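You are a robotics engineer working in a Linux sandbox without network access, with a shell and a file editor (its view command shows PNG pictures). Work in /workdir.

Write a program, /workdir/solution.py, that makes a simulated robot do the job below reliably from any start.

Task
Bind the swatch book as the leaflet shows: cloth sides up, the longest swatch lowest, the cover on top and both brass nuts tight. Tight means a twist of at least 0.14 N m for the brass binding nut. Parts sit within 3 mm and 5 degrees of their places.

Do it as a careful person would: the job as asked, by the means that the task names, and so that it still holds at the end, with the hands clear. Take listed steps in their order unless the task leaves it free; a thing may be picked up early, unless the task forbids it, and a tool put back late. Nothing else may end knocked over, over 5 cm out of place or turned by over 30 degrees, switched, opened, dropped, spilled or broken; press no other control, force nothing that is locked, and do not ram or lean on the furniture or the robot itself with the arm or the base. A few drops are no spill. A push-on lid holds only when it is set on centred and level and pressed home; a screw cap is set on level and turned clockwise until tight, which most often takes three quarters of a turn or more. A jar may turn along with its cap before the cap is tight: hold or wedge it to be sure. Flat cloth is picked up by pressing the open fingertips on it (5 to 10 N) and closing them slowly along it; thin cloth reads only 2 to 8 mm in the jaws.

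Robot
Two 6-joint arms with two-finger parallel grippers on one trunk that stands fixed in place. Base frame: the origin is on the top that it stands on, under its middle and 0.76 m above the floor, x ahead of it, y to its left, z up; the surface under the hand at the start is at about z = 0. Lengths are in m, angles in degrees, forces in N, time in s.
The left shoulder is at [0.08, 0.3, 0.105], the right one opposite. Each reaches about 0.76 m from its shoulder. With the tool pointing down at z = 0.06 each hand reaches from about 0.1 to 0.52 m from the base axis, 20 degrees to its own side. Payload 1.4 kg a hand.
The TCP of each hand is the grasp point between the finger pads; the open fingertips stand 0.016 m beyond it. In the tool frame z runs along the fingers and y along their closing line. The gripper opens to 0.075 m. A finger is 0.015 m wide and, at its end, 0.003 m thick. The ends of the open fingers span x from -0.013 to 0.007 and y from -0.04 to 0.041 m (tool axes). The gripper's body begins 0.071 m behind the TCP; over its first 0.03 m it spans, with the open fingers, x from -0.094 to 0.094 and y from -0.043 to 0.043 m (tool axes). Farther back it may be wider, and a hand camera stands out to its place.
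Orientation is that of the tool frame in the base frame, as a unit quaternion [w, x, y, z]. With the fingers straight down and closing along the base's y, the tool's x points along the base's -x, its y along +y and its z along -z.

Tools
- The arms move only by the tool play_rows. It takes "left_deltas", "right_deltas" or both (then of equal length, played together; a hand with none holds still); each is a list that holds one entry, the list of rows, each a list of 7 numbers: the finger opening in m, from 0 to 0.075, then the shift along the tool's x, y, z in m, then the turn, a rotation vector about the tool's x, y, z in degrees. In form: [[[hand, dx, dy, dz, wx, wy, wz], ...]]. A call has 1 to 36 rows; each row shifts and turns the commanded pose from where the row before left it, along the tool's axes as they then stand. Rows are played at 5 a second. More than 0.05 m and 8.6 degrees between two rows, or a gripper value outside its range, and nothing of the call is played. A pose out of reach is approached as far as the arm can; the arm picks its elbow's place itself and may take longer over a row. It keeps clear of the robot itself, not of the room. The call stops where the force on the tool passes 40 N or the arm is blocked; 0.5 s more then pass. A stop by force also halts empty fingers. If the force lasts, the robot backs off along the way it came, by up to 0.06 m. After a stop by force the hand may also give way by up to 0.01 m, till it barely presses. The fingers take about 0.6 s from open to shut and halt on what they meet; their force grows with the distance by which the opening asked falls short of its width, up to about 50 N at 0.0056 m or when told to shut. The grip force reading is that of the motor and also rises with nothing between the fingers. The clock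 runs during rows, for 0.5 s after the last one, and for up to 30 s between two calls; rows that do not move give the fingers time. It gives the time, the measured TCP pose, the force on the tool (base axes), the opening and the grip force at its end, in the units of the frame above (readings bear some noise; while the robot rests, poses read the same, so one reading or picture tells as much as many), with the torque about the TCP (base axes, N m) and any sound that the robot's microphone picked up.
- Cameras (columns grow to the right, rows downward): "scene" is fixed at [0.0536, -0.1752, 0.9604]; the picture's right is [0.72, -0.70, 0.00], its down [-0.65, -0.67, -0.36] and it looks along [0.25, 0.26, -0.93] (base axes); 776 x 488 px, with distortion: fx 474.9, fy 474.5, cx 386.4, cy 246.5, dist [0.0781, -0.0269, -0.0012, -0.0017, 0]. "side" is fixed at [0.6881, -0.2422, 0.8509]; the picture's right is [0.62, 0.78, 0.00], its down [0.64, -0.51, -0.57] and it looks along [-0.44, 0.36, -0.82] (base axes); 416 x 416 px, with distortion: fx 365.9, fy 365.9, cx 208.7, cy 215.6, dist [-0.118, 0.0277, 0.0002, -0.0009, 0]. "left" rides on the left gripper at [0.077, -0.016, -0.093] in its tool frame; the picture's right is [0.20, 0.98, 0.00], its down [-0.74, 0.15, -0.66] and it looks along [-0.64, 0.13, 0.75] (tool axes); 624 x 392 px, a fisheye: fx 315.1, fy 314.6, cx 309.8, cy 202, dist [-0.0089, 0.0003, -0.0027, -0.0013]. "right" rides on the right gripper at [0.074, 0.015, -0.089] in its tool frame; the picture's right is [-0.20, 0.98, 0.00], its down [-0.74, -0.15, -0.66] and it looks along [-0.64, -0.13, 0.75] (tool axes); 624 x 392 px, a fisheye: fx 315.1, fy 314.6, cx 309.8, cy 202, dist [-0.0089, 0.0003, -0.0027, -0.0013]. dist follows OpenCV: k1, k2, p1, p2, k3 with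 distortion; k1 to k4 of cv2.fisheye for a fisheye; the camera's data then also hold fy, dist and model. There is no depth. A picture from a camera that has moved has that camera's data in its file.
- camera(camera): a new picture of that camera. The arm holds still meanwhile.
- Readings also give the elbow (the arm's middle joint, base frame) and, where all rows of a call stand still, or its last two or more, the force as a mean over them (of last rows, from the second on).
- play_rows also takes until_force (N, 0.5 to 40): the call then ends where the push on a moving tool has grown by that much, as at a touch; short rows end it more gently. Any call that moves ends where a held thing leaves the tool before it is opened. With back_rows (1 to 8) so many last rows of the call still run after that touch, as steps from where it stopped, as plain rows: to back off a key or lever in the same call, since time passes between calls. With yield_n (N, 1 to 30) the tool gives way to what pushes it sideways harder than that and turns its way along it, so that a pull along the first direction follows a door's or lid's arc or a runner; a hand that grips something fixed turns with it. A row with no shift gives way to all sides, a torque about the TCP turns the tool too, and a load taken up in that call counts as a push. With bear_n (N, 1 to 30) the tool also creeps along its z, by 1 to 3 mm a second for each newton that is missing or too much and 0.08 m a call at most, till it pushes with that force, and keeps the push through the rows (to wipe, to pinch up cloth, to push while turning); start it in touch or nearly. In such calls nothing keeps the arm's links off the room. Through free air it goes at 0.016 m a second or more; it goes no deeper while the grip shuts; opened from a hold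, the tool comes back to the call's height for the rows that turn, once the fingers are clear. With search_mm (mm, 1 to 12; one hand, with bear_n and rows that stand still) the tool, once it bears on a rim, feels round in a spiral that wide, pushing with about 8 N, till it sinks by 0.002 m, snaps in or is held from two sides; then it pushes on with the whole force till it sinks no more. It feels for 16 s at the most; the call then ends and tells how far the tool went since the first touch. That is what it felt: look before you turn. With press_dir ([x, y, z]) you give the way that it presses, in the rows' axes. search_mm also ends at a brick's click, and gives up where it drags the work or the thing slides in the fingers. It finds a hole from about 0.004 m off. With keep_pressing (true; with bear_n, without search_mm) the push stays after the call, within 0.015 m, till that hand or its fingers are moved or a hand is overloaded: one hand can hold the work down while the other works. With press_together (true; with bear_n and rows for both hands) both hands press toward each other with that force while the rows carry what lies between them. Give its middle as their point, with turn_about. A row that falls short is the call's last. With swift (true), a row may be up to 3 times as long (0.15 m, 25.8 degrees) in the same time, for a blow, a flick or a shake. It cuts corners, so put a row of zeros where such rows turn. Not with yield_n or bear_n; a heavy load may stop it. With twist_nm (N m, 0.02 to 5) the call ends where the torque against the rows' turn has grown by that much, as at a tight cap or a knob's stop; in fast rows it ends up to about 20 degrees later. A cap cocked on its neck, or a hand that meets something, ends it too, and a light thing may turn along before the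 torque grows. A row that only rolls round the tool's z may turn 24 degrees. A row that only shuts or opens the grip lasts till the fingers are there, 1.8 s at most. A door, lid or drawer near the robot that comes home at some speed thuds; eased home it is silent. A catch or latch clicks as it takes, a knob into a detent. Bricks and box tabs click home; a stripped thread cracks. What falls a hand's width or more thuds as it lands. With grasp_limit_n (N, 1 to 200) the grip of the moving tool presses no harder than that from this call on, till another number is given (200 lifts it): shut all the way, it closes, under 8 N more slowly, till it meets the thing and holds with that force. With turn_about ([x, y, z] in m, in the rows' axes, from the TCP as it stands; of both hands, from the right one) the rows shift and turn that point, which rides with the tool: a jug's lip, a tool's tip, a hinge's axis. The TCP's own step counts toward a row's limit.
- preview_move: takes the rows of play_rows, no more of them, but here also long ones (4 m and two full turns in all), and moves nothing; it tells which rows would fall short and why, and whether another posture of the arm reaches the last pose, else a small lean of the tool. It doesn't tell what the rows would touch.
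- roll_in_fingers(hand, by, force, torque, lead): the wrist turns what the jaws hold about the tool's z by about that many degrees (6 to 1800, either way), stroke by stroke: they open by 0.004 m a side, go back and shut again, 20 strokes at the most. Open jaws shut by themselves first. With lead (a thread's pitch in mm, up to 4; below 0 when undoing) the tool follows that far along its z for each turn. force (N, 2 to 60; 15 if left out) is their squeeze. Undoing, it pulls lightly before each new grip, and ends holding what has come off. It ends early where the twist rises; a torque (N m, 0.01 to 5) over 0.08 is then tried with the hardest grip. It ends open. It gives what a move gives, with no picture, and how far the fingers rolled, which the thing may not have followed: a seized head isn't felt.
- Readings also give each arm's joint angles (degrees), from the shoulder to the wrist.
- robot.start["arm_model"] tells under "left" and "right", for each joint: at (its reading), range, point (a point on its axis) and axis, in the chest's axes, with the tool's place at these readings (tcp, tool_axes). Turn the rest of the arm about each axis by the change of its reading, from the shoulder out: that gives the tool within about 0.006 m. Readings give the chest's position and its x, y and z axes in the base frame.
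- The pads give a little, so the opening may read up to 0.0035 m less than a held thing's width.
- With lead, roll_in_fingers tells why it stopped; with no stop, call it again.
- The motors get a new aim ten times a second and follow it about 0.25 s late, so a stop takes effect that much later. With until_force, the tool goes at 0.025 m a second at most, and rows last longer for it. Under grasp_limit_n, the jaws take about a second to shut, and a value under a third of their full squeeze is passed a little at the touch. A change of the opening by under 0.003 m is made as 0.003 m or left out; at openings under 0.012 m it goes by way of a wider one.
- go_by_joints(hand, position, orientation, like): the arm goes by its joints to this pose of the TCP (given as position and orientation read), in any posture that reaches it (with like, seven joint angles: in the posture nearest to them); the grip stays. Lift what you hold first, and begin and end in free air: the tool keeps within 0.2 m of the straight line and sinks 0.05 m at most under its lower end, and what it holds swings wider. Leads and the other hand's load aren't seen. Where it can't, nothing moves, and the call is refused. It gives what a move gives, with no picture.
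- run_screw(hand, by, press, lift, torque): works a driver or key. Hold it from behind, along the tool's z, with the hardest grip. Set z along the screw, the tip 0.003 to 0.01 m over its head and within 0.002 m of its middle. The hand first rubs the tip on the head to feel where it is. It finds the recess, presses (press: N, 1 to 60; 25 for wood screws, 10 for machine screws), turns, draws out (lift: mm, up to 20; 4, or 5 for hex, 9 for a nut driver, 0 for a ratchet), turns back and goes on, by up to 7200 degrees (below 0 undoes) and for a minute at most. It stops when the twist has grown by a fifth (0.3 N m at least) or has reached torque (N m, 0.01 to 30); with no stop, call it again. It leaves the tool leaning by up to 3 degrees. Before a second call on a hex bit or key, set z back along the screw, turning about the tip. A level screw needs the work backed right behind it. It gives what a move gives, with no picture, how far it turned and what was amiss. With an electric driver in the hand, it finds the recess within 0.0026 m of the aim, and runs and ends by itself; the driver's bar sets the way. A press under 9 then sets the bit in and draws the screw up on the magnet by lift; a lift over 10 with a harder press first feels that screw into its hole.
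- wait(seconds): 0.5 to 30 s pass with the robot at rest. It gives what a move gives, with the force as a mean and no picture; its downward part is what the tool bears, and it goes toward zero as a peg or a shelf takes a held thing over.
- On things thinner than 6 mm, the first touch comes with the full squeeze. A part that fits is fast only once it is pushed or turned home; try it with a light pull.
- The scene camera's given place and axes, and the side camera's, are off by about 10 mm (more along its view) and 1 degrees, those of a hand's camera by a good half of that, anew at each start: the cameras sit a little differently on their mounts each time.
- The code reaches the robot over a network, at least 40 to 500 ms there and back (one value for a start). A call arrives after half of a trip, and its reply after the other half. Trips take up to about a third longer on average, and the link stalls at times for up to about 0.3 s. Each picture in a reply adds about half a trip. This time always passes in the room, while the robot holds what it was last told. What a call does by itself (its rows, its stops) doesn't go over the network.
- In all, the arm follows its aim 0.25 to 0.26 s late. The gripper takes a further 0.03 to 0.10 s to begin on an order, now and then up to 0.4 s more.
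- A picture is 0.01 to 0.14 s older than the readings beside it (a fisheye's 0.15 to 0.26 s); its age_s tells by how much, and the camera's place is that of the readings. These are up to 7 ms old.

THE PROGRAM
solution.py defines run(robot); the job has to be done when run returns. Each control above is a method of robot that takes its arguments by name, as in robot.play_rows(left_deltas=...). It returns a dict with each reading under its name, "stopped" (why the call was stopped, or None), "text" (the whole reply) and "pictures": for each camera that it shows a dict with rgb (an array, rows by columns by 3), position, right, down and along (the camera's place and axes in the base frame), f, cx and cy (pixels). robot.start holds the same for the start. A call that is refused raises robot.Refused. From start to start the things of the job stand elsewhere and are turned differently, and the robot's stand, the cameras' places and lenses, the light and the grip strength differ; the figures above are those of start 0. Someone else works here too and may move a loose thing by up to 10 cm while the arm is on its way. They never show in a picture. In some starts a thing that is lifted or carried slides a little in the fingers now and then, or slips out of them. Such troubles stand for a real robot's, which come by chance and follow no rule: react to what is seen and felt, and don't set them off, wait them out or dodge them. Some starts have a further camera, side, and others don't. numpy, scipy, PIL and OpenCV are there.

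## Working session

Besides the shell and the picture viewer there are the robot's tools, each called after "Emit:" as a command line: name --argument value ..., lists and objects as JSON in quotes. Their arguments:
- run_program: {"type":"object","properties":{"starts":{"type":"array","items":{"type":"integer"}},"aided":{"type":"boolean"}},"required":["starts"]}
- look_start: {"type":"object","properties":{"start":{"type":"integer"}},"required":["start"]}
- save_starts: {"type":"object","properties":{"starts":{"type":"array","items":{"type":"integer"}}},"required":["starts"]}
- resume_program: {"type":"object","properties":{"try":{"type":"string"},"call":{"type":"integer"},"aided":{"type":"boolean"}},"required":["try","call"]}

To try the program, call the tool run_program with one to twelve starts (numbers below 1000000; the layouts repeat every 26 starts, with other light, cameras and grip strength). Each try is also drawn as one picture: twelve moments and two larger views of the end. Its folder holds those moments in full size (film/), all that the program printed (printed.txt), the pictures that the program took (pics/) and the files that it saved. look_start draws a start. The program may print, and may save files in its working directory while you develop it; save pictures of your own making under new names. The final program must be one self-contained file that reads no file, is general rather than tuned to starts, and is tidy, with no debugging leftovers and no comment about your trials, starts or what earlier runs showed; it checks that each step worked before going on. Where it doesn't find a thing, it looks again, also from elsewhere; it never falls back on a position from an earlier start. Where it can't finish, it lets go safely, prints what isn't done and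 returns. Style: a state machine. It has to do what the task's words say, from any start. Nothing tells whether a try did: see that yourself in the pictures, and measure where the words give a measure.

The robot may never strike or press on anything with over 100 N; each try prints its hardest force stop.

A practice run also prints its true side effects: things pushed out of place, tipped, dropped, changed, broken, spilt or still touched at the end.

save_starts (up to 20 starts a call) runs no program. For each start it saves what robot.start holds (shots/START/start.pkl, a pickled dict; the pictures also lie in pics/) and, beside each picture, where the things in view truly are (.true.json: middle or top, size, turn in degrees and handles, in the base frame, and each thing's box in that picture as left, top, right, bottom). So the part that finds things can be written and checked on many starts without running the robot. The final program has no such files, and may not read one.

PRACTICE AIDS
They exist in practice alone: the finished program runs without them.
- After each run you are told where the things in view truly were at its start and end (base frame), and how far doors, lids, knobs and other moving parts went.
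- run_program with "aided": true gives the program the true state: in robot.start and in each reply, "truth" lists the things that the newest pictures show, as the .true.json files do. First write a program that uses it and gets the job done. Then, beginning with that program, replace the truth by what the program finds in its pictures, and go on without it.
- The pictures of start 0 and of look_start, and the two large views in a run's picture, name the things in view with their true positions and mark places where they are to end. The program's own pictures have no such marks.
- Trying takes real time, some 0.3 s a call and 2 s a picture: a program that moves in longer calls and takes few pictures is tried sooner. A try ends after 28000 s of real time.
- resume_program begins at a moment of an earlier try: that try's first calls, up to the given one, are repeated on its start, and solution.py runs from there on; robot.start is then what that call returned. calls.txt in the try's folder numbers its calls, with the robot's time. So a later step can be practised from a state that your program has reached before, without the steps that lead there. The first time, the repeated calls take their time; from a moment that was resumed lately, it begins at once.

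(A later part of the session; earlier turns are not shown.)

Emit:
run_program --starts '[56,57,61,64,70,73,76,72,58,62,67,68]' --aided true

```text
start 56: the program ran to its end; ended at 1216 s after 661 calls; force stops 0; side effects: none; picture: runs/019_start56/film.png
truly, at the start (base frame, m): blue canvas swatch middle [0.317, -0.173, 0.015], turned -112.0 degrees; beige canvas swatch middle [0.167, 0.321, 0.015], turned -84.0 degrees; green canvas swatch middle [0.42, 0.348, 0.015], turned -84.0 degrees; yellow canvas swatch middle [0.159, -0.109, 0.015], turned -112.0 degrees; red canvas swatch middle [0.251, 0.33, 0.015], turned -84.0 degrees; grey canvas swatch middle [0.396, -0.204, 0.015], turned -112.0 degrees; teal canvas swatch middle [0.238, -0.141, 0.015], turned -112.0 degrees; orange canvas swatch middle [0.336, 0.339, 0.015], turned -84.0 degrees; swatch book cover middle [0.439, 0.074, 0.015], turned -115.0 degrees; brass binding nut middle [0.379, 0.185, 0.007], turned -84.0 degrees; brass binding nut middle [0.473, -0.015, 0.007], turned -36.0 degrees; rain hood middle [0.36, -0.4, 0.016], turned 0.0 degrees; swatch rest middle [0.293, 0.335, 0.007], turned -84.0 degrees; swatch rest middle [0.277, -0.157, 0.007], turned -112.0 degrees; cracked louver middle [0.23, -0.41, 0.017], turned 0.0 degrees; knurled hood nut middle [0.5, -0.49, 0.012], turned 0.0 degrees
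truly, at the end (base frame, m): blue canvas swatch middle [0.28, 0.061, 0.013], turned -91.0 degrees; beige canvas swatch middle [0.28, 0.067, 0.017], turned -90.0 degrees; green canvas swatch middle [0.281, 0.073, 0.021], turned -90.0 degrees; yellow canvas swatch middle [0.281, 0.078, 0.025], turned -90.0 degrees; red canvas swatch middle [0.281, 0.083, 0.029], turned -90.0 degrees; grey canvas swatch middle [0.28, 0.089, 0.033], turned -90.0 degrees; teal canvas swatch middle [0.28, 0.094, 0.037], turned -90.0 degrees; orange canvas swatch middle [0.28, 0.099, 0.041], turned -90.0 degrees; swatch book cover middle [0.281, 0.105, 0.045], turned -89.0 degrees; brass binding nut middle [0.281, 0.136, 0.054], turned -118.0 degrees; brass binding nut middle [0.272, 0.097, 0.056], turned -87.0 degrees; cracked louver middle [0.23, -0.41, 0.017], turned 0.0 degrees; scrap tray middle [0.215, -0.56, 0.014], turned 0.0 degrees; swatch rest middle [0.293, 0.335, 0.007], turned -84.0 degrees; cover pole middle [0.38, -0.55, 0.099], turned 0.0 degrees; rain hood middle [0.36, -0.4, 0.016], turned 0.0 degrees
Setback with the swatch of 175 mm: it is no longer under the hand
Setback with the second nut: it is not on its post
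Setback with the second nut: it is not where it was seen
Setback with the second nut: it is not where it was seen
Setback with the second nut: it is not where it was seen
Setback with the second nut: it is not where it was seen
Setback with the second nut: it is not where it was seen
Not done: the second nut

start 57: the program ran to its end; ended at 1088 s after 519 calls; force stops 0; side effects: none; picture: runs/019_start57/film.png
truly, at the start (base frame, m): blue canvas swatch middle [0.355, -0.158, 0.015], turned -77.0 degrees; beige canvas swatch middle [0.19, 0.303, 0.015], turned -96.0 degrees; green canvas swatch middle [0.444, 0.275, 0.015], turned -96.0 degrees; yellow canvas swatch middle [0.189, -0.197, 0.015], turned -77.0 degrees; red canvas swatch middle [0.275, 0.293, 0.015], turned -96.0 degrees; grey canvas swatch middle [0.437, -0.138, 0.015], turned -77.0 degrees; teal canvas swatch middle [0.272, -0.178, 0.015], turned -77.0 degrees; orange canvas swatch middle [0.359, 0.284, 0.015], turned -96.0 degrees; swatch book cover middle [0.412, 0.073, 0.015], turned -90.0 degrees; brass binding nut middle [0.198, 0.132, 0.007], turned 95.0 degrees; brass binding nut middle [0.395, 0.151, 0.007], turned -84.0 degrees; swatch rest middle [0.316, 0.289, 0.007], turned -96.0 degrees; rain hood middle [0.36, -0.4, 0.016], turned 0.0 degrees; swatch rest middle [0.313, -0.168, 0.007], turned -77.0 degrees; cracked louver middle [0.23, -0.41, 0.017], turned 0.0 degrees; knurled hood nut middle [0.5, -0.49, 0.012], turned 0.0 degrees
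truly, at the end (base frame, m): blue canvas swatch middle [0.28, 0.061, 0.013], turned -90.0 degrees; beige canvas swatch middle [0.28, 0.066, 0.017], turned -90.0 degrees; green canvas swatch middle [0.281, 0.072, 0.021], turned -88.0 degrees; yellow canvas swatch middle [0.281, 0.078, 0.025], turned -89.0 degrees; red canvas swatch middle [0.28, 0.083, 0.029], turned -90.0 degrees; grey canvas swatch middle [0.281, 0.088, 0.033], turned -89.0 degrees; teal canvas swatch middle [0.28, 0.094, 0.037], turned -90.0 degrees; orange canvas swatch middle [0.279, 0.099, 0.041], turned -90.0 degrees; swatch book cover middle [0.279, 0.105, 0.045], turned -90.0 degrees; brass binding nut middle [0.28, 0.136, 0.054], turned -77.0 degrees; brass binding nut middle [0.28, 0.088, 0.054], turned -131.0 degrees; cracked louver middle [0.23, -0.41, 0.017], turned 0.0 degrees; scrap tray middle [0.215, -0.56, 0.014], turned 0.0 degrees; cover pole middle [0.38, -0.55, 0.099], turned 0.0 degrees; rain hood middle [0.36, -0.4, 0.016], turned 0.0 degrees; swatch rest middle [0.316, 0.289, 0.007], turned -96.0 degrees
Setback with the swatch of 175 mm: it is not where it was seen
Setback with the swatch of 164 mm: the left arm was stopped: stopped in row 6 (left hand): the held thing left the tool; the commanded pose is now the measured one
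Setback with the swatch of 164 mm: the left arm was stopped: stopped in row 7 (left hand): the held thing left the tool; the commanded pose is now the measured one
The book is bound.

start 61: the program ran to its end; ended at 723 s after 407 calls; force stops 0; side effects: none; picture: runs/019_start61/film.png
truly, at the start (base frame, m): blue canvas swatch middle [0.351, -0.155, 0.015], turned -67.0 degrees; beige canvas swatch middle [0.184, 0.321, 0.015], turned -100.0 degrees; green canvas swatch middle [0.436, 0.278, 0.015], turned -100.0 degrees; yellow canvas swatch middle [0.195, -0.222, 0.015], turned -67.0 degrees; red canvas swatch middle [0.268, 0.307, 0.015], turned -100.0 degrees; grey canvas swatch middle [0.429, -0.121, 0.015], turned -67.0 degrees; teal canvas swatch middle [0.273, -0.189, 0.015], turned -67.0 degrees; orange canvas swatch middle [0.352, 0.292, 0.015], turned -100.0 degrees; swatch book cover middle [0.416, 0.088, 0.015], turned -80.0 degrees; brass binding nut middle [0.538, 0.357, 0.007], turned -94.0 degrees; brass binding nut middle [0.382, 0.165, 0.007], turned 130.0 degrees; swatch rest middle [0.309, 0.3, 0.007], turned -100.0 degrees; rain hood middle [0.36, -0.4, 0.016], turned 0.0 degrees; swatch rest middle [0.311, -0.172, 0.007], turned -67.0 degrees; cracked louver middle [0.23, -0.41, 0.017], turned 0.0 degrees; swatch rest middle [0.416, 0.088, 0.007], turned -80.0 degrees
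truly, at the end (base frame, m): blue canvas swatch middle [0.28, 0.062, 0.013], turned -90.0 degrees; beige canvas swatch middle [0.28, 0.067, 0.017], turned -89.0 degrees; green canvas swatch middle [0.281, 0.073, 0.021], turned -89.0 degrees; yellow canvas swatch middle [0.281, 0.079, 0.025], turned -89.0 degrees; red canvas swatch middle [0.28, 0.083, 0.029], turned -90.0 degrees; grey canvas swatch middle [0.28, 0.09, 0.033], turned -90.0 degrees; teal canvas swatch middle [0.28, 0.094, 0.037], turned -89.0 degrees; orange canvas swatch middle [0.279, 0.1, 0.041], turned -90.0 degrees; swatch book cover middle [0.279, 0.106, 0.045], turned -90.0 degrees; brass binding nut middle [0.28, 0.088, 0.054], turned -50.0 degrees; brass binding nut middle [0.279, 0.136, 0.054], turned 100.0 degrees; cracked louver middle [0.23, -0.41, 0.017], turned 0.0 degrees; scrap tray middle [0.215, -0.56, 0.014], turned 0.0 degrees; cover pole middle [0.38, -0.55, 0.099], turned 0.0 degrees; rain hood middle [0.36, -0.4, 0.016], turned 0.0 degrees; swatch rest middle [0.309, 0.3, 0.007], turned -100.0 degrees
The book is bound.

start 64: the program ran to its end; ended at 881 s after 470 calls; force stops 0; side effects: none; picture: runs/019_start64/film.png
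truly, at the start (base frame, m): blue canvas swatch middle [0.357, -0.204, 0.015], turned -72.0 degrees; beige canvas swatch middle [0.17, 0.284, 0.015], turned -85.0 degrees; green canvas swatch middle [0.424, 0.308, 0.015], turned -85.0 degrees; yellow canvas swatch middle [0.195, -0.257, 0.015], turned -72.0 degrees; red canvas swatch middle [0.254, 0.292, 0.015], turned -85.0 degrees; grey canvas swatch middle [0.438, -0.178, 0.015], turned -72.0 degrees; teal canvas swatch middle [0.276, -0.231, 0.015], turned -72.0 degrees; orange canvas swatch middle [0.339, 0.3, 0.015], turned -85.0 degrees; swatch book cover middle [0.422, -0.015, 0.015], turned -73.0 degrees; brass binding nut middle [0.419, 0.177, 0.007], turned 111.0 degrees; brass binding nut middle [0.169, 0.009, 0.007], turned -117.0 degrees; swatch rest middle [0.296, 0.296, 0.007], turned -85.0 degrees; rain hood middle [0.36, -0.4, 0.016], turned 0.0 degrees; swatch rest middle [0.316, -0.218, 0.007], turned -72.0 degrees; cracked louver middle [0.23, -0.41, 0.017], turned 0.0 degrees; knurled hood nut middle [0.5, -0.49, 0.012], turned 0.0 degrees
truly, at the end (base frame, m): blue canvas swatch middle [0.28, 0.063, 0.013], turned -89.0 degrees; beige canvas swatch middle [0.281, 0.067, 0.017], turned -89.0 degrees; green canvas swatch middle [0.28, 0.073, 0.021], turned -90.0 degrees; yellow canvas swatch middle [0.28, 0.079, 0.025], turned -90.0 degrees; red canvas swatch middle [0.279, 0.084, 0.029], turned -90.0 degrees; grey canvas swatch middle [0.279, 0.09, 0.033], turned -90.0 degrees; teal canvas swatch middle [0.28, 0.095, 0.037], turned -90.0 degrees; orange canvas swatch middle [0.279, 0.101, 0.041], turned -90.0 degrees; swatch book cover middle [0.279, 0.106, 0.045], turned -90.0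 degrees; brass binding nut middle [0.28, 0.089, 0.054], turned 64.0 degrees; brass binding nut middle [0.28, 0.137, 0.054], turned 26.0 degrees; cracked louver middle [0.23, -0.41, 0.017], turned 0.0 degrees; scrap tray middle [0.215, -0.56, 0.014], turned 0.0 degrees; swatch rest middle [0.296, 0.296, 0.007], turned -85.0 degrees; rain hood middle [0.36, -0.4, 0.016], turned 0.0 degrees; cover pole middle [0.38, -0.55, 0.099], turned 0.0 degrees
The book is bound.

start 70: the program ran to its end; ended at 838 s after 459 calls; force stops 1, the hardest at 40 N; side effects: pole vent leaflet was pushed out of place; picture: runs/019_start70/film.png
truly, at the start (base frame, m): blue canvas swatch middle [0.301, -0.103, 0.015], turned -105.0 degrees; beige canvas swatch middle [0.166, 0.386, 0.015], turned -91.0 degrees; green canvas swatch middle [0.421, 0.383, 0.015], turned -91.0 degrees; yellow canvas swatch middle [0.137, -0.06, 0.015], turned -105.0 degrees; red canvas swatch middle [0.251, 0.385, 0.015], turned -91.0 degrees; grey canvas swatch middle [0.383, -0.124, 0.015], turned -105.0 degrees; teal canvas swatch middle [0.219, -0.082, 0.015], turned -105.0 degrees; orange canvas swatch middle [0.336, 0.384, 0.015], turned -91.0 degrees; swatch book cover middle [0.427, 0.204, 0.015], turned -89.0 degrees; brass binding nut middle [0.184, 0.208, 0.007], turned 9.0 degrees; brass binding nut middle [0.483, -0.15, 0.007], turned 104.0 degrees; rain hood middle [0.36, -0.3, 0.016], turned 0.0 degrees; swatch rest middle [0.427, 0.204, 0.007], turned -89.0 degrees; swatch rest middle [0.293, 0.385, 0.007], turned -91.0 degrees; cover pole middle [0.38, -0.45, 0.099], turned 0.0 degrees; knurled hood nut middle [0.5, -0.39, 0.012], turned 0.0 degrees
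truly, at the end (base frame, m): blue canvas swatch middle [0.28, 0.162, 0.013], turned -89.0 degrees; beige canvas swatch middle [0.279, 0.167, 0.017], turned -90.0 degrees; green canvas swatch middle [0.28, 0.174, 0.021], turned -89.0 degrees; yellow canvas swatch middle [0.28, 0.179, 0.025], turned -89.0 degrees; red canvas swatch middle [0.28, 0.185, 0.029], turned -89.0 degrees; grey canvas swatch middle [0.279, 0.189, 0.033], turned -89.0 degrees; teal canvas swatch middle [0.279, 0.195, 0.037], turned -89.0 degrees; orange canvas swatch middle [0.279, 0.2, 0.041], turned -89.0 degrees; swatch book cover middle [0.279, 0.206, 0.045], turned -89.0 degrees; brass binding nut middle [0.279, 0.237, 0.054], turned 177.0 degrees; brass binding nut middle [0.28, 0.189, 0.054], turned 103.0 degrees; scrap tray middle [0.215, -0.46, 0.014], turned 0.0 degrees; cracked louver middle [0.23, -0.31, 0.017], turned 0.0 degrees; cover pole middle [0.38, -0.45, 0.099], turned 0.0 degrees; swatch rest middle [0.293, 0.385, 0.007], turned -91.0 degrees; rain hood middle [0.36, -0.3, 0.016], turned 0.0 degrees
Setback with the second nut: the right arm was stopped: it fell short
Setback with the second nut: the right arm was stopped: it fell short
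Setback with the second nut: the right arm was stopped: stopped in row 11 (right hand): the force on the tool passed its limit at 40 N (the readings are from after the stop); the commanded pose is now the measured one
The book is bound.

start 73: the program ran to its end; ended at 748 s after 413 calls; force stops 0; side effects: none; picture: runs/019_start73/film.png
truly, at the start (base frame, m): blue canvas swatch middle [0.386, -0.177, 0.015], turned -78.0 degrees; beige canvas swatch middle [0.176, 0.284, 0.015], turned -76.0 degrees; green canvas swatch middle [0.423, 0.347, 0.015], turned -76.0 degrees; yellow canvas swatch middle [0.22, -0.212, 0.015], turned -78.0 degrees; red canvas swatch middle [0.259, 0.305, 0.015], turned -76.0 degrees; grey canvas swatch middle [0.469, -0.16, 0.015], turned -78.0 degrees; teal canvas swatch middle [0.303, -0.194, 0.015], turned -78.0 degrees; orange canvas swatch middle [0.341, 0.326, 0.015], turned -76.0 degrees; swatch book cover middle [0.421, 0.043, 0.015], turned -94.0 degrees; brass binding nut middle [0.333, 0.194, 0.007], turned -88.0 degrees; brass binding nut middle [0.177, 0.007, 0.007], turned 50.0 degrees; swatch rest middle [0.299, 0.315, 0.007], turned -76.0 degrees; rain hood middle [0.36, -0.4, 0.016], turned 0.0 degrees; swatch rest middle [0.344, -0.186, 0.007], turned -78.0 degrees; cracked louver middle [0.23, -0.41, 0.017], turned 0.0 degrees; knurled hood nut middle [0.5, -0.49, 0.012], turned 0.0 degrees
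truly, at the end (base frame, m): blue canvas swatch middle [0.282, 0.062, 0.013], turned -87.0 degrees; beige canvas swatch middle [0.279, 0.068, 0.017], turned -90.0 degrees; green canvas swatch middle [0.28, 0.073, 0.021], turned -89.0 degrees; yellow canvas swatch middle [0.279, 0.078, 0.025], turned -89.0 degrees; red canvas swatch middle [0.28, 0.084, 0.029], turned -89.0 degrees; grey canvas swatch middle [0.28, 0.09, 0.033], turned -89.0 degrees; teal canvas swatch middle [0.279, 0.094, 0.037], turned -89.0 degrees; orange canvas swatch middle [0.279, 0.1, 0.041], turned -89.0 degrees; swatch book cover middle [0.279, 0.106, 0.045], turned -90.0 degrees; brass binding nut middle [0.279, 0.137, 0.054], turned -95.0 degrees; brass binding nut middle [0.28, 0.089, 0.054], turned -177.0 degrees; cracked louver middle [0.23, -0.41, 0.017], turned 0.0 degrees; scrap tray middle [0.215, -0.56, 0.014], turned 0.0 degrees; swatch rest middle [0.299, 0.315, 0.007], turned -76.0 degrees; cover pole middle [0.38, -0.55, 0.099], turned 0.0 degrees; rain hood middle [0.36, -0.4, 0.016], turned 0.0 degrees
Setback with the cover: it is not where it was seen
The book is bound.

start 76: the program ran to its end; ended at 878 s after 501 calls; force stops 0; side effects: none; picture: runs/019_start76/film.png
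truly, at the start (base frame, m): blue canvas swatch middle [0.263, -0.118, 0.015], turned -91.0 degrees; beige canvas swatch middle [0.167, 0.343, 0.015], turned -78.0 degrees; green canvas swatch middle [0.416, 0.398, 0.015], turned -78.0 degrees; yellow canvas swatch middle [0.094, -0.114, 0.015], turned -91.0 degrees; red canvas swatch middle [0.25, 0.361, 0.015], turned -78.0 degrees; grey canvas swatch middle [0.348, -0.119, 0.015], turned -91.0 degrees; teal canvas swatch middle [0.178, -0.116, 0.015], turned -91.0 degrees; orange canvas swatch middle [0.333, 0.379, 0.015], turned -78.0 degrees; swatch book cover middle [0.407, 0.207, 0.015], turned -108.0 degrees; brass binding nut middle [0.439, -0.056, 0.007], turned -46.0 degrees; brass binding nut middle [0.342, 0.007, 0.007], turned 141.0 degrees; rain hood middle [0.36, -0.3, 0.016], turned 0.0 degrees; swatch rest middle [0.407, 0.207, 0.007], turned -108.0 degrees; cover pole middle [0.38, -0.45, 0.099], turned 0.0 degrees; knurled hood nut middle [0.5, -0.39, 0.012], turned 0.0 degrees; swatch rest middle [0.291, 0.37, 0.007], turned -78.0 degrees
truly, at the end (base frame, m): blue canvas swatch middle [0.279, 0.162, 0.013], turned -90.0 degrees; beige canvas swatch middle [0.279, 0.167, 0.017], turned -91.0 degrees; green canvas swatch middle [0.279, 0.173, 0.021], turned -90.0 degrees; yellow canvas swatch middle [0.279, 0.179, 0.025], turned -90.0 degrees; red canvas swatch middle [0.28, 0.184, 0.029], turned -89.0 degrees; grey canvas swatch middle [0.28, 0.189, 0.033], turned -89.0 degrees; teal canvas swatch middle [0.28, 0.194, 0.037], turned -89.0 degrees; orange canvas swatch middle [0.28, 0.2, 0.041], turned -89.0 degrees; swatch book cover middle [0.279, 0.206, 0.045], turned -89.0 degrees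; brass binding nut middle [0.28, 0.189, 0.054], turned 86.0 degrees; brass binding nut middle [0.279, 0.237, 0.054], turned -53.0 degrees; scrap tray middle [0.215, -0.46, 0.014], turned 0.0 degrees; swatch rest middle [0.291, 0.37, 0.007], turned -78.0 degrees; cracked louver middle [0.23, -0.31, 0.017], turned 0.0 degrees; cover pole middle [0.38, -0.45, 0.099], turned 0.0 degrees; rain hood middle [0.36, -0.3, 0.016], turned 0.0 degrees
Setback with the second nut: the left arm was stopped: it fell short
The book is bound.

start 72: the program ran to its end; ended at 977 s after 470 calls; force stops 0; side effects: none; picture: runs/019_start72/film.png
truly, at the start (base frame, m): blue canvas swatch middle [0.366, -0.195, 0.015], turned -94.0 degrees; beige canvas swatch middle [0.208, 0.333, 0.015], turned -96.0 degrees; green canvas swatch middle [0.461, 0.307, 0.015], turned -96.0 degrees; yellow canvas swatch middle [0.196, -0.183, 0.015], turned -94.0 degrees; red canvas swatch middle [0.292, 0.324, 0.015], turned -96.0 degrees; grey canvas swatch middle [0.451, -0.201, 0.015], turned -94.0 degrees; teal canvas swatch middle [0.281, -0.189, 0.015], turned -94.0 degrees; orange canvas swatch middle [0.377, 0.315, 0.015], turned -96.0 degrees; swatch book cover middle [0.414, 0.024, 0.015], turned -110.0 degrees; brass binding nut middle [0.2, -0.019, 0.007], turned 90.0 degrees; brass binding nut middle [0.524, -0.084, 0.007], turned 162.0 degrees; swatch rest middle [0.334, 0.32, 0.007], turned -96.0 degrees; rain hood middle [0.36, -0.4, 0.016], turned 0.0 degrees; swatch rest middle [0.323, -0.192, 0.007], turned -94.0 degrees; cracked louver middle [0.23, -0.41, 0.017], turned 0.0 degrees; knurled hood nut middle [0.5, -0.49, 0.012], turned 0.0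 degrees
truly, at the end (base frame, m): blue canvas swatch middle [0.28, 0.061, 0.013], turned -90.0 degrees; beige canvas swatch middle [0.28, 0.068, 0.017], turned -91.0 degrees; green canvas swatch middle [0.28, 0.073, 0.021], turned -91.0 degrees; yellow canvas swatch middle [0.28, 0.078, 0.025], turned -90.0 degrees; red canvas swatch middle [0.28, 0.083, 0.029], turned -90.0 degrees; grey canvas swatch middle [0.28, 0.088, 0.033], turned -90.0 degrees; teal canvas swatch middle [0.28, 0.095, 0.037], turned -90.0 degrees; orange canvas swatch middle [0.28, 0.101, 0.041], turned -90.0 degrees; swatch book cover middle [0.28, 0.105, 0.045], turned -90.0 degrees; brass binding nut middle [0.281, 0.136, 0.054], turned -136.0 degrees; brass binding nut middle [0.281, 0.088, 0.054], turned -88.0 degrees; cracked louver middle [0.23, -0.41, 0.017], turned 0.0 degrees; scrap tray middle [0.215, -0.56, 0.014], turned 0.0 degrees; cover pole middle [0.38, -0.55, 0.099], turned 0.0 degrees; rain hood middle [0.36, -0.4, 0.016], turned 0.0 degrees; swatch rest middle [0.334, 0.32, 0.007], turned -96.0 degrees
Setback with the swatch of 153 mm: the left arm was stopped: stopped in row 7 (left hand): the held thing left the tool; the commanded pose is now the measured one
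Setback with the swatch of 153 mm: it is not where it was seen
The book is bound.

start 58: the program ran to its end; ended at 1333 s after 660 calls; force stops 0; side effects: none; picture: runs/019_start58/film.png
truly, at the start (base frame, m): blue canvas swatch middle [0.37, -0.21, 0.015], turned -109.0 degrees; beige canvas swatch middle [0.193, 0.281, 0.015], turned -68.0 degrees; green canvas swatch middle [0.429, 0.377, 0.015], turned -68.0 degrees; yellow canvas swatch middle [0.209, -0.155, 0.015], turned -109.0 degrees; red canvas swatch middle [0.272, 0.313, 0.015], turned -68.0 degrees; grey canvas swatch middle [0.451, -0.237, 0.015], turned -109.0 degrees; teal canvas swatch middle [0.29, -0.182, 0.015], turned -109.0 degrees; orange canvas swatch middle [0.35, 0.345, 0.015], turned -68.0 degrees; swatch book cover middle [0.415, 0.027, 0.015], turned -84.0 degrees; brass binding nut middle [0.132, 0.077, 0.007], turned 136.0 degrees; brass binding nut middle [0.378, 0.181, 0.007], turned -71.0 degrees; swatch rest middle [0.311, 0.329, 0.007], turned -68.0 degrees; rain hood middle [0.36, -0.4, 0.016], turned 0.0 degrees; swatch rest middle [0.33, -0.196, 0.007], turned -109.0 degrees; cracked louver middle [0.23, -0.41, 0.017], turned 0.0 degrees; knurled hood nut middle [0.5, -0.49, 0.012], turned 0.0 degrees
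truly, at the end (base frame, m): blue canvas swatch middle [0.28, 0.061, 0.013], turned -90.0 degrees; beige canvas swatch middle [0.282, 0.067, 0.017], turned -89.0 degrees; green canvas swatch middle [0.28, 0.072, 0.021], turned -90.0 degrees; yellow canvas swatch middle [0.281, 0.079, 0.025], turned -90.0 degrees; red canvas swatch middle [0.28, 0.084, 0.029], turned -91.0 degrees; grey canvas swatch middle [0.28, 0.09, 0.033], turned -91.0 degrees; teal canvas swatch middle [0.28, 0.094, 0.037], turned -91.0 degrees; orange canvas swatch middle [0.28, 0.1, 0.041], turned -91.0 degrees; swatch book cover middle [0.28, 0.106, 0.045], turned -90.0 degrees; brass binding nut middle [0.281, 0.088, 0.054], turned -85.0 degrees; brass binding nut middle [0.28, 0.136, 0.054], turned -101.0 degrees; cracked louver middle [0.23, -0.41, 0.017], turned 0.0 degrees; scrap tray middle [0.215, -0.56, 0.014], turned 0.0 degrees; rain hood middle [0.36, -0.4, 0.016], turned 0.0 degrees; cover pole middle [0.38, -0.55, 0.099], turned 0.0 degrees; swatch rest middle [0.311, 0.329, 0.007], turned -68.0 degrees
Setback with the swatch of 109 mm: it does not go onto the posts
Setback with the first nut: it is no longer under the hand
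Setback with the second nut: it is not where it was seen
The book is bound.

start 62: the program ran to its end; ended at 735 s after 398 calls; force stops 0; side effects: none; picture: runs/019_start62/film.png
truly, at the start (base frame, m): blue canvas swatch middle [0.268, -0.085, 0.015], turned -75.0 degrees; beige canvas swatch middle [0.226, 0.397, 0.015], turned -97.0 degrees; green canvas swatch middle [0.479, 0.366, 0.015], turned -97.0 degrees; yellow canvas swatch middle [0.103, -0.129, 0.015], turned -75.0 degrees; red canvas swatch middle [0.31, 0.386, 0.015], turned -97.0 degrees; grey canvas swatch middle [0.35, -0.064, 0.015], turned -75.0 degrees; teal canvas swatch middle [0.185, -0.107, 0.015], turned -75.0 degrees; orange canvas swatch middle [0.394, 0.376, 0.015], turned -97.0 degrees; swatch book cover middle [0.404, 0.183, 0.015], turned -85.0 degrees; brass binding nut middle [0.483, 0.199, 0.007], turned 106.0 degrees; brass binding nut middle [0.352, 0.061, 0.007], turned 39.0 degrees; rain hood middle [0.36, -0.3, 0.016], turned 0.0 degrees; swatch rest middle [0.352, 0.381, 0.007], turned -97.0 degrees; swatch rest middle [0.404, 0.183, 0.007], turned -85.0 degrees; cover pole middle [0.38, -0.45, 0.099], turned 0.0 degrees; knurled hood nut middle [0.5, -0.39, 0.012], turned 0.0 degrees
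truly, at the end (base frame, m): blue canvas swatch middle [0.28, 0.162, 0.013], turned -90.0 degrees; beige canvas swatch middle [0.28, 0.168, 0.017], turned -89.0 degrees; green canvas swatch middle [0.28, 0.173, 0.021], turned -90.0 degrees; yellow canvas swatch middle [0.279, 0.179, 0.025], turned -90.0 degrees; red canvas swatch middle [0.28, 0.184, 0.029], turned -90.0 degrees; grey canvas swatch middle [0.28, 0.19, 0.033], turned -90.0 degrees; teal canvas swatch middle [0.28, 0.195, 0.037], turned -89.0 degrees; orange canvas swatch middle [0.28, 0.201, 0.041], turned -90.0 degrees; swatch book cover middle [0.28, 0.206, 0.045], turned -90.0 degrees; brass binding nut middle [0.28, 0.188, 0.054], turned 88.0 degrees; brass binding nut middle [0.279, 0.236, 0.054], turned 99.0 degrees; scrap tray middle [0.215, -0.46, 0.014], turned 0.0 degrees; cracked louver middle [0.23, -0.31, 0.017], turned 0.0 degrees; cover pole middle [0.38, -0.45, 0.099], turned 0.0 degrees; swatch rest middle [0.352, 0.381, 0.007], turned -97.0 degrees; rain hood middle [0.36, -0.3, 0.016], turned 0.0 degrees
The book is bound.

start 67: the program ran to its end; ended at 728 s after 384 calls; force stops 0; side effects: none; picture: runs/019_start67/film.png
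truly, at the start (base frame, m): blue canvas swatch middle [0.382, -0.133, 0.015], turned -93.0 degrees; beige canvas swatch middle [0.242, 0.407, 0.015], turned -106.0 degrees; green canvas swatch middle [0.488, 0.339, 0.015], turned -106.0 degrees; yellow canvas swatch middle [0.212, -0.123, 0.015], turned -93.0 degrees; red canvas swatch middle [0.324, 0.385, 0.015], turned -106.0 degrees; grey canvas swatch middle [0.467, -0.137, 0.015], turned -93.0 degrees; teal canvas swatch middle [0.297, -0.128, 0.015], turned -93.0 degrees; orange canvas swatch middle [0.406, 0.362, 0.015], turned -106.0 degrees; swatch book cover middle [0.396, 0.154, 0.015], turned -61.0 degrees; brass binding nut middle [0.204, 0.025, 0.007], turned 32.0 degrees; brass binding nut middle [0.386, 0.252, 0.007], turned -92.0 degrees; rain hood middle [0.36, -0.35, 0.016], turned 0.0 degrees; swatch rest middle [0.364, 0.373, 0.007], turned -106.0 degrees; swatch rest middle [0.396, 0.154, 0.007], turned -61.0 degrees; knurled hood nut middle [0.5, -0.44, 0.012], turned 0.0 degrees; cracked louver middle [0.23, -0.36, 0.017], turned 0.0 degrees
truly, at the end (base frame, m): blue canvas swatch middle [0.28, 0.112, 0.013], turned -89.0 degrees; beige canvas swatch middle [0.279, 0.117, 0.017], turned -91.0 degrees; green canvas swatch middle [0.279, 0.124, 0.021], turned -89.0 degrees; yellow canvas swatch middle [0.279, 0.129, 0.025], turned -89.0 degrees; red canvas swatch middle [0.279, 0.134, 0.029], turned -90.0 degrees; grey canvas swatch middle [0.279, 0.14, 0.033], turned -89.0 degrees; teal canvas swatch middle [0.279, 0.145, 0.037], turned -89.0 degrees; orange canvas swatch middle [0.279, 0.151, 0.041], turned -89.0 degrees; swatch book cover middle [0.279, 0.156, 0.045], turned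 -89.0 degrees; brass binding nut middle [0.279, 0.186, 0.054], turned 140.0 degrees; brass binding nut middle [0.28, 0.138, 0.054], turned -131.0 degrees; scrap tray middle [0.215, -0.51, 0.014], turned 0.0 degrees; cracked louver middle [0.23, -0.36, 0.017], turned 0.0 degrees; cover pole middle [0.38, -0.5, 0.099], turned 0.0 degrees; rain hood middle [0.36, -0.35, 0.016], turned 0.0 degrees; swatch rest middle [0.364, 0.373, 0.007], turned -106.0 degrees
The book is bound.

start 68: the program ran to its end; ended at 1046 s after 483 calls; force stops 0; side effects: none; picture: runs/019_start68/film.png
truly, at the start (base frame, m): blue canvas swatch middle [0.31, -0.121, 0.015], turned -96.0 degrees; beige canvas swatch middle [0.194, 0.419, 0.015], turned -88.0 degrees; green canvas swatch middle [0.448, 0.43, 0.015], turned -88.0 degrees; yellow canvas swatch middle [0.142, -0.102, 0.015], turned -96.0 degrees; red canvas swatch middle [0.278, 0.423, 0.015], turned -88.0 degrees; grey canvas swatch middle [0.395, -0.13, 0.015], turned -96.0 degrees; teal canvas swatch middle [0.226, -0.111, 0.015], turned -96.0 degrees; orange canvas swatch middle [0.363, 0.426, 0.015], turned -88.0 degrees; swatch book cover middle [0.416, 0.153, 0.015], turned -98.0 degrees; brass binding nut middle [0.481, 0.295, 0.007], turned -115.0 degrees; brass binding nut middle [0.346, 0.328, 0.007], turned -157.0 degrees; rain hood middle [0.36, -0.3, 0.016], turned 0.0 degrees; cover pole middle [0.38, -0.45, 0.099], turned 0.0 degrees; knurled hood nut middle [0.5, -0.39, 0.012], turned 0.0 degrees; cracked louver middle [0.23, -0.31, 0.017], turned 0.0 degrees; swatch rest middle [0.268, -0.116, 0.007], turned -96.0 degrees
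truly, at the end (base frame, m): blue canvas swatch middle [0.279, 0.161, 0.013], turned -91.0 degrees; beige canvas swatch middle [0.28, 0.168, 0.017], turned -91.0 degrees; green canvas swatch middle [0.281, 0.172, 0.021], turned -90.0 degrees; yellow canvas swatch middle [0.28, 0.177, 0.025], turned -89.0 degrees; red canvas swatch middle [0.281, 0.184, 0.029], turned -90.0 degrees; grey canvas swatch middle [0.281, 0.188, 0.033], turned -90.0 degrees; teal canvas swatch middle [0.281, 0.194, 0.037], turned -90.0 degrees; orange canvas swatch middle [0.281, 0.199, 0.041], turned -90.0 degrees; swatch book cover middle [0.28, 0.205, 0.045], turned -90.0 degrees; brass binding nut middle [0.28, 0.188, 0.054], turned -146.0 degrees; brass binding nut middle [0.28, 0.236, 0.054], turned -174.0 degrees; scrap tray middle [0.215, -0.46, 0.014], turned 0.0 degrees; swatch rest middle [0.32, 0.424, 0.007], turned -88.0 degrees; cracked louver middle [0.23, -0.31, 0.017], turned 0.0 degrees; cover pole middle [0.38, -0.45, 0.099], turned 0.0 degrees; rain hood middle [0.36, -0.3, 0.016], turned 0.0 degrees
Setback with the swatch of 120 mm: it is not to be seen
Setback with the swatch of 120 mm: it is not to be seen
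Setback with the swatch of 120 mm: it is not to be seen
The book is bound.
```

```bash
cd /workdir; grep -n "" runs/019_start56/log.txt | sed -n '/DONE the first nut/,$p' | cut -c1-235 | head -64
```

```text
312:    DONE the first nut
313: 728.3 #466 choose [10] left
314:    plan left (483.5 -16.2 14.0 yaw 90.0 tilt 0.0 0.0) S -20  over 0
315: 728.3 #467 approach [10] left
316:    seen 0@(475,-24,18,0)
317:    measure (474.1 -23.9 7.1 yaw 0.1 tilt 0.0 0.0) rim:48/48 bore:20/20 wall:22/22 TRUE(280 137 54 yaw -118 tilt 0) TRUE(473 -15 7 yaw -36 tilt 0)
318:    plan left (474.1 -23.9 14.1 yaw -45.0 tilt 0.0 0.0) S 20  over 0
319: 733.3 #470 approach [10] left
320:    seen 0@(472,-25,16,0)
321:    measure (473.2 -25.8 7.1 yaw 0.0 tilt 0.0 0.0) rim:48/48 bore:18/20 wall:18/22 TRUE(280 137 54 yaw -118 tilt 0) TRUE(473 -15 7 yaw -36 tilt 0)
322:    plan left (473.2 -25.8 14.1 yaw -45.0 tilt 0.0 0.0) S 20  over 0
323: 741.7 #473 grasp [10] left
324:    measure (474.2 -26.2 7.2 yaw -45.0 tilt 0.0 0.0) rim:48/48 bore:20/20 wall:16/22 TRUE(280 137 54 yaw -118 tilt 0) TRUE(473 -15 7 yaw -36 tilt 0)
325: 751.1 #478 line_up [10] left
326:    held  [0.1 0.4 -0.6 | 0.4 -0.9 0.0] at [99.2 195.3 32.9 | 0.8 -0.8 46.0] rim:37/48 bore:20/20 wall:3/22 op 19.5 TRUE(280 137 54 yaw -118 tilt 0) TRUE(472 -13 85 yaw -35 tilt 1)
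327:    held  [-0.0 0.3 -0.6 | 0.2 -1.9 0.1] at [-13.1 7.6 23.7 | 1.2 -0.2 149.7] rim:39/48 bore:20/20 wall:1/22 op 19.5 TRUE(280 137 54 yaw -118 tilt 0) TRUE(284 96 78 yaw 68 tilt 1)
328:    book (282.5 105.9 0.0 yaw -90.7 tilt 0.0 0.0) back [3.2 -1.7 0.0 | 0.0 0.0 -0.0] inner:0/0 outer:24/24 | spine:5/5 near:16/25 far:1/16 hole 0:0/0 hole 1:4/20 end:10/14 | post 1:16/32 BACK(280 60 yaw -90)
329: 758.4 #482 thread [10] left
330:    held  [0.3 0.4 -0.8 | 0.4 -3.2 0.1] at [-0.9 -0.3 13.5 | 2.0 -0.1 149.7] rim:45/48 bore:17/20 wall:4/22 op 19.5 TRUE(280 137 54 yaw -118 tilt 0) TRUE(278 85 68 yaw 68 tilt 1)
331:    book (282.7 105.6 0.0 yaw -90.7 tilt 0.0 0.0) back [3.2 -1.7 0.0 | 0.0 0.0 -0.0] inner:0/0 outer:29/29 | spine:8/8 near:20/25 far:11/16 hole 0:0/0 hole 1:3/18 end:14/14 | post 1:8/14 BACK(280 60 yaw -90)
332:    settled [0.2 0.2 0.4 | 0.0 -0.2 0.0] trim [-0.11  0.04 -0.13  0.14 -0.32 -0.68]
333:    held  [0.1 0.4 -0.7 | 0.3 -3.0 0.1] at [1.0 -0.1 9.6 | -0.5 -0.7 149.6] rim:40/48 bore:17/20 wall:2/22 op 19.5 TRUE(280 137 54 yaw -118 tilt 0) TRUE(277 83 64 yaw 68 tilt 3)
334:    held  [0.1 0.3 -0.7 | 0.3 -2.8 0.2] at [0.1 0.7 9.6 | -0.9 -1.0 149.7] rim:41/48 bore:17/20 wall:2/22 op 19.5 TRUE(280 137 54 yaw -118 tilt 0) TRUE(278 83 64 yaw 68 tilt 3)
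335:    held  [0.3 0.4 -0.8 | 0.4 -3.5 0.2] at [0.2 0.6 14.8 | 0.5 -0.2 149.7] rim:44/48 bore:17/20 wall:3/22 op 19.5 TRUE(280 137 54 yaw -118 tilt 0) TRUE(278 83 69 yaw 68 tilt 2)
336:    book (282.7 105.6 0.0 yaw -90.7 tilt 0.0 0.0) back [3.2 -1.7 0.0 | 0.0 0.0 -0.0] inner:0/0 outer:29/30 | spine:8/8 near:16/25 far:12/16 hole 0:0/0 hole 1:3/16 end:14/14 | post 1:14/17 BACK(280 60 yaw -90)
337:    settled [-0.4 -0.2 0.3 | -0.0 -0.3 -0.1] trim [-0.14  0.   -0.11  0.1  -0.43 -0.75]
338:    held  [0.1 0.3 -0.7 | 0.4 -3.1 0.2] at [0.0 0.1 9.5 | -0.6 -0.2 149.7] rim:40/48 bore:17/20 wall:2/22 op 19.5 TRUE(280 136 54 yaw -118 tilt 0) TRUE(277 84 64 yaw 68 tilt 3)
339:    held  [0.2 0.4 -0.8 | 0.3 -3.4 0.3] at [-0.1 0.3 9.5 | -0.3 -0.9 149.7] rim:43/48 bore:17/20 wall:3/22 op 19.5 TRUE(280 136 54 yaw -118 tilt 0) TRUE(277 84 64 yaw 68 tilt 3)
340:    held  [0.0 0.3 -0.6 | 0.3 -2.9 0.3] at [2.4 -1.1 14.2 | -1.0 -0.1 149.5] rim:42/48 bore:17/20 wall:2/22 op 19.5 TRUE(280 136 54 yaw -118 tilt 0) TRUE(277 82 69 yaw 68 tilt 3)
341:    book (282.7 105.5 0.0 yaw -90.7 tilt 0.0 0.0) back [3.2 -1.7 0.0 | 0.0 0.0 -0.0] inner:0/0 outer:31/31 | spine:7/7 near:25/25 far:14/16 hole 0:0/0 hole 1:0/11 end:14/14 | post 1:1/1 BACK(281 59 yaw -90)
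342:    settled [0.4 0.1 -0.1 | 0.0 -0.0 0.1] trim [-0.2   0.08 -0.21  0.17 -0.22 -0.7 ]
343:    held  [0.2 0.4 -0.8 | 0.3 -3.4 0.3] at [3.6 -0.6 5.8 | 0.1 -0.6 149.7] rim:43/48 bore:17/20 wall:3/22 op 19.5 TRUE(280 137 54 yaw -118 tilt 0) TRUE(276 79 60 yaw 68 tilt 3)
344: 793.8 #506 start_nut [10] left
345:    turned False 0.59 (-8.5 0.7 6.1 yaw -57.9 tilt 2.4 -0.7) j6 -109 F [-1.2  4.1  0.6] M [-0.04, -0.01, 0.01] op 19.7 30.3
346: 800.8 #507 wind_back [10] left
347:    nut False (-2.2 0.3 7.1 yaw -0.0 tilt 0.0 0.0) in hand [ 6.   -3.97  4.37] rim:9/48 bore:10/20 wall:5/22 TRUE(281 136 54 yaw -118 tilt 0) TRUE(272 97 56 yaw -87 tilt 22)
348:  SETBACK it is not on its post
349: 805.3 #509 recover [10] left
350: 808.8 #511 revisit_nut [10] left
351:    nut False (-0.8 -1.2 10.5 yaw -0.0 tilt 0.0 0.0) in hand [-0.37  2.39 34.49] rim:13/48 bore:8/20 wall:3/22 TRUE(281 136 54 yaw -118 tilt 0) TRUE(272 97 56 yaw -87 tilt 22)
352: 810.8 #513 recover [10] left
353:    seen 
354: 813.8 #516 choose [10] left
355: 813.8 #516 survey [10] left
356:    seen 
357:    seen 
358:    seen 
359:    seen 
360:    seen 
361:    seen 
362:    seen 
363:    seen 
364:    seen 
365:    seen 
366:    seen 0@(292,97,14,-0)
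367: 882.6 #539 choose [10] right
368:    plan left (291.5 97.1 14.0 yaw 75.0 tilt 0.0 0.0) S 0  over 0
369: 882.6 #540 approach [10] right
370:    seen 
371:  SETBACK it is not where it was seen
372: 891.2 #542 recover [10] left
373:    seen 
374: 894.1 #545 choose [10] left
375: 894.1 #545 survey [10] left
```

```bash
cd /workdir; sed -n '/DONE the first nut/,$p' runs/019_start70/log.txt | cut -c1-330 | head -40
```

```text
    DONE the first nut
 608.5 #353 choose [10] left
    plan right (488.8 -155.3 14.0 yaw -90.0 tilt 0.0 0.0) S 10 via stopover over 2
 608.5 #356 approach [10] left
    ! 358 play_rows {} the right forearm leant on something, up to 8 N
  SETBACK the right arm was stopped: it fell short
 624.4 #358 recover [10] right
    ! 359 play_rows {} the right forearm leant on something, up to 6 N
    ! 360 play_rows {} the right forearm leant on something, up to 6 N
    seen 0@(465,-151,13,-0)
 626.2 #361 choose [10] right
    plan right (464.6 -151.2 12.7 yaw -90.0 tilt 0.0 0.0) S 10 via stopover over 0
 626.2 #364 approach [10] right
    ! 365 play_rows {} the right forearm leant on something, up to 14 N
  SETBACK the right arm was stopped: it fell short
 633.8 #365 recover [10] right
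    ! 366 play_rows {} the right forearm leant on something, up to 13 N
    ! 367 play_rows {} the right forearm leant on something, up to 13 N
    seen 0@(462,-152,9,0)
 635.6 #368 choose [10] right
    plan right (462.3 -152.3 8.6 yaw 105.0 tilt 0.0 0.0) S -10 via stopover over 0
 635.6 #371 approach [10] right
    ! 372 play_rows {} the right forearm leant on something, up to 18 N / stops so far: 1, the hardest at 40 N / stopped in row 11 (right hand): the force on the tool passed its limit at 40 N (the readings are from after the stop); the commanded pose is now the measured one
  SETBACK the right arm was stopped: stopped in row 11 (right hand): the force on the tool passed its limit at 40 N (the readings are from after the stop); the commanded pose is now the measured one
 643.2 #372 recover [10] right
    ! 373 play_rows {} stops so far: 1, the hardest at 40 N
    ! 374 play_rows {} stops so far: 1, the hardest at 40 N
    seen 0@(465,-155,13,0)
 645.0 #375 choose [10] right
    plan right (465.2 -155.2 12.8 yaw 105.0 tilt 0.0 0.0) S -10 via stopover over 0
 645.0 #378 approach [10] right
    ! 379 play_rows {} stops so far: 1, the hardest at 40 N
    seen 0@(462,-153,13,-0)
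    measure (462.2 -153.3 6.9 yaw -0.0 tilt 0.0 0.0) rim:47/48 bore:20/20 wall:18/22 TRUE(279 236 54 yaw 177 tilt 0) TRUE(483 -150 7 yaw 104 tilt 0)
    plan right (462.2 -153.3 13.9 yaw 105.0 tilt 0.0 0.0) S -10 via stopover over 0
 655.0 #383 grasp [10] right
    ! 384 play_rows {} stops so far: 1, the hardest at 40 N
    measure (460.2 -154.2 7.0 yaw 105.0 tilt 0.0 0.0) rim:43/48 bore:17/20 wall:18/22 TRUE(279 236 54 yaw 177 tilt 0) TRUE(483 -150 7 yaw 104 tilt 0)
    ! 386 play_rows {} stops so far: 1, the hardest at 40 N
    ! 387 play_rows {'grasp_limit_n': 200} stops so far: 1, the hardest at 40 N
```

```bash
cd /workdir; grep -n "book (\|DONE\|flat \| nut " runs/019_start56/log.txt | sed -n '1,400p' | awk -F: '$1>225 && $1<313' | cut -c1-250 | head -30; for f in runs/019_*/log.txt; do grep -o "back \[[^|]*" $f | awk -v f=$f '{gsub(/\[/,""); x=$2; y=$3; if(x*x>mx*mx)mx=x; if(y*y>my*my)my=y} END{printf "%s %s %s | ", substr(f,15,2),mx,my}'; done
```

```text
227:    book (282.1 105.5 0.0 yaw -91.0 tilt 0.0 0.0) back [-1.5 -1.5 0.0 | 0.0 0.0 0.5] inner:0/0 outer:53/53 | spine:10/18 near:11/25 far:10/25 hole 0:13/20 hole 1:10/20 end:5/14 | post 0:29/32 post 1:21/32 BACK(279 61 yaw -90)
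228:    flat True spine:3/18 near:25/25 far:23/25 hole 0:13/20 hole 1:13/20 end:14/14 [0.1 0.8 -0.5 | 0.0 -0.1 0.6] TRUE(280 107 45 yaw -89 tilt 0)
229:    DONE the cover
241:    book (282.6 106.2 0.0 yaw -90.8 tilt 0.0 0.0) back [-1.2 0.1 0.0 | 0.0 0.0 0.5] inner:0/0 outer:31/31 | spine:18/18 near:18/18 far:22/22 hole 0:6/20 hole 1:14/20 end:0/0 | post 0:17/32 post 1:30/32 BACK(279 61 yaw -90)
244:    book (282.6 106.2 0.0 yaw -90.8 tilt 0.0 0.0) back [3.2 -1.7 0.0 | 0.0 0.0 -0.0] inner:0/0 outer:25/25 | spine:4/5 near:22/22 far:3/25 hole 0:7/8 hole 1:7/20 end:2/2 | post 0:10/13 post 1:24/32 BACK(279 61 yaw -90)
249:    book (282.5 105.9 0.0 yaw -90.7 tilt 0.0 0.0) back [3.2 -1.7 0.0 | 0.0 0.0 -0.0] inner:0/0 outer:39/39 | spine:3/4 near:13/23 far:17/25 hole 0:0/0 hole 1:5/20 end:5/6 | post 0:0/0 post 1:17/32 BACK(279 61 yaw -90)
254:    book (282.4 105.8 0.0 yaw -90.7 tilt 0.0 0.0) back [3.2 -1.7 0.0 | 0.0 0.0 -0.0] inner:0/0 outer:41/41 | spine:0/4 near:16/24 far:21/25 hole 0:0/0 hole 1:7/20 end:5/8 | post 0:0/0 post 1:20/32 BACK(279 60 yaw -90)
259:    book (282.5 105.9 0.0 yaw -90.7 tilt 0.0 0.0) back [3.2 -1.7 0.0 | 0.0 0.0 -0.0] inner:0/0 outer:38/38 | spine:0/5 near:13/22 far:25/25 hole 0:0/6 hole 1:6/20 end:1/4 | post 0:0/0 post 1:17/32 BACK(279 60 yaw -90)
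265:    nut True (-1.6 2.4 6.6 yaw 0.0 tilt 0.0 0.0) in hand [0.44 1.25 5.88] rim:47/48 bore:17/20 wall:20/22 TRUE(280 136 59 yaw 47 tilt 0) TRUE(473 -15 7 yaw -36 tilt 0)
269:    nut True (-1.8 3.1 6.2 yaw -0.0 tilt 0.0 0.0) in hand [0.72 1.17 6.25] rim:47/48 bore:13/20 wall:17/22 TRUE(281 136 59 yaw -158 tilt 0) TRUE(473 -15 7 yaw -36 tilt 0)
273:    nut True (-1.7 3.1 5.5 yaw -0.0 tilt 0.0 0.0) in hand [0.92 0.95 5.96] rim:45/48 bore:13/20 wall:18/22 TRUE(281 136 58 yaw -5 tilt 0) TRUE(473 -15 7 yaw -36 tilt 0)
277:    nut True (-1.5 2.9 4.9 yaw -0.0 tilt 0.0 0.0) in hand [ 1.36 -0.22  6.11] rim:45/48 bore:19/20 wall:15/22 TRUE(280 136 57 yaw 147 tilt 0) TRUE(473 -15 7 yaw -36 tilt 0)
281:    nut True (-1.5 2.6 4.2 yaw -0.0 tilt 0.0 0.0) in hand [0.34 0.09 6.63] rim:45/48 bore:15/20 wall:18/22 TRUE(280 136 57 yaw -62 tilt 0) TRUE(473 -15 7 yaw -36 tilt 0)
285:    nut True (-1.5 2.9 3.9 yaw -0.0 tilt 0.0 0.0) in hand [ 1.31 -0.87  5.87] rim:44/48 bore:15/20 wall:19/22 TRUE(281 136 56 yaw 89 tilt 0) TRUE(473 -15 7 yaw -36 tilt 0)
289:    nut True (-1.7 2.7 3.4 yaw -0.0 tilt 0.0 0.0) in hand [ 0.46 -0.82  5.11] rim:44/48 bore:15/20 wall:19/22 TRUE(280 136 56 yaw -119 tilt 0) TRUE(473 -15 7 yaw -36 tilt 0)
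293:    nut True (-1.4 2.1 2.5 yaw 0.0 tilt 0.0 0.0) in hand [ 1.19 -0.4   6.14] rim:44/48 bore:18/20 wall:19/22 TRUE(280 136 55 yaw 32 tilt 0) TRUE(473 -15 7 yaw -36 tilt 0)
297:    nut True (-1.3 2.5 1.9 yaw 0.0 tilt 0.0 0.0) in hand [0.62 0.04 5.95] rim:46/48 bore:10/20 wall:19/22 TRUE(280 136 55 yaw -176 tilt 0) TRUE(473 -15 7 yaw -36 tilt 0)
301:    nut True (-1.2 2.6 1.2 yaw 0.0 tilt 0.0 0.0) in hand [ 1.09 -0.67  6.74] rim:47/48 bore:15/20 wall:16/22 TRUE(280 136 54 yaw -24 tilt 0) TRUE(473 -15 7 yaw -36 tilt 0)
306:    nut True (-1.3 2.3 1.2 yaw -0.0 tilt 0.0 0.0) in hand [ 0.75 -0.26  5.91] rim:46/48 bore:17/20 wall:21/22 TRUE(280 136 54 yaw -114 tilt 0) TRUE(473 -15 7 yaw -36 tilt 0)
311:    nut True (-0.4 1.8 3.1 yaw -0.0 tilt 0.0 0.0) in hand [ 2.01 -0.61  4.25] rim:45/48 bore:17/20 wall:20/22 TRUE(280 137 54 yaw -118 tilt 0) TRUE(473 -15 7 yaw -36 tilt 0)
312:    DONE the first nut
56 10] -2.3 | 57 10] 1.5 | 58 10] 3.5 | 61 10] 1.3 | 62 10] -1.0 | 64 10] 2.3 | 67 10] -1.9 | 68 10] -1.0 | 70 10] 1.4 | 72 10] -1.3 | 73 10] 2.1 | 76 10] -1.3 | 
```

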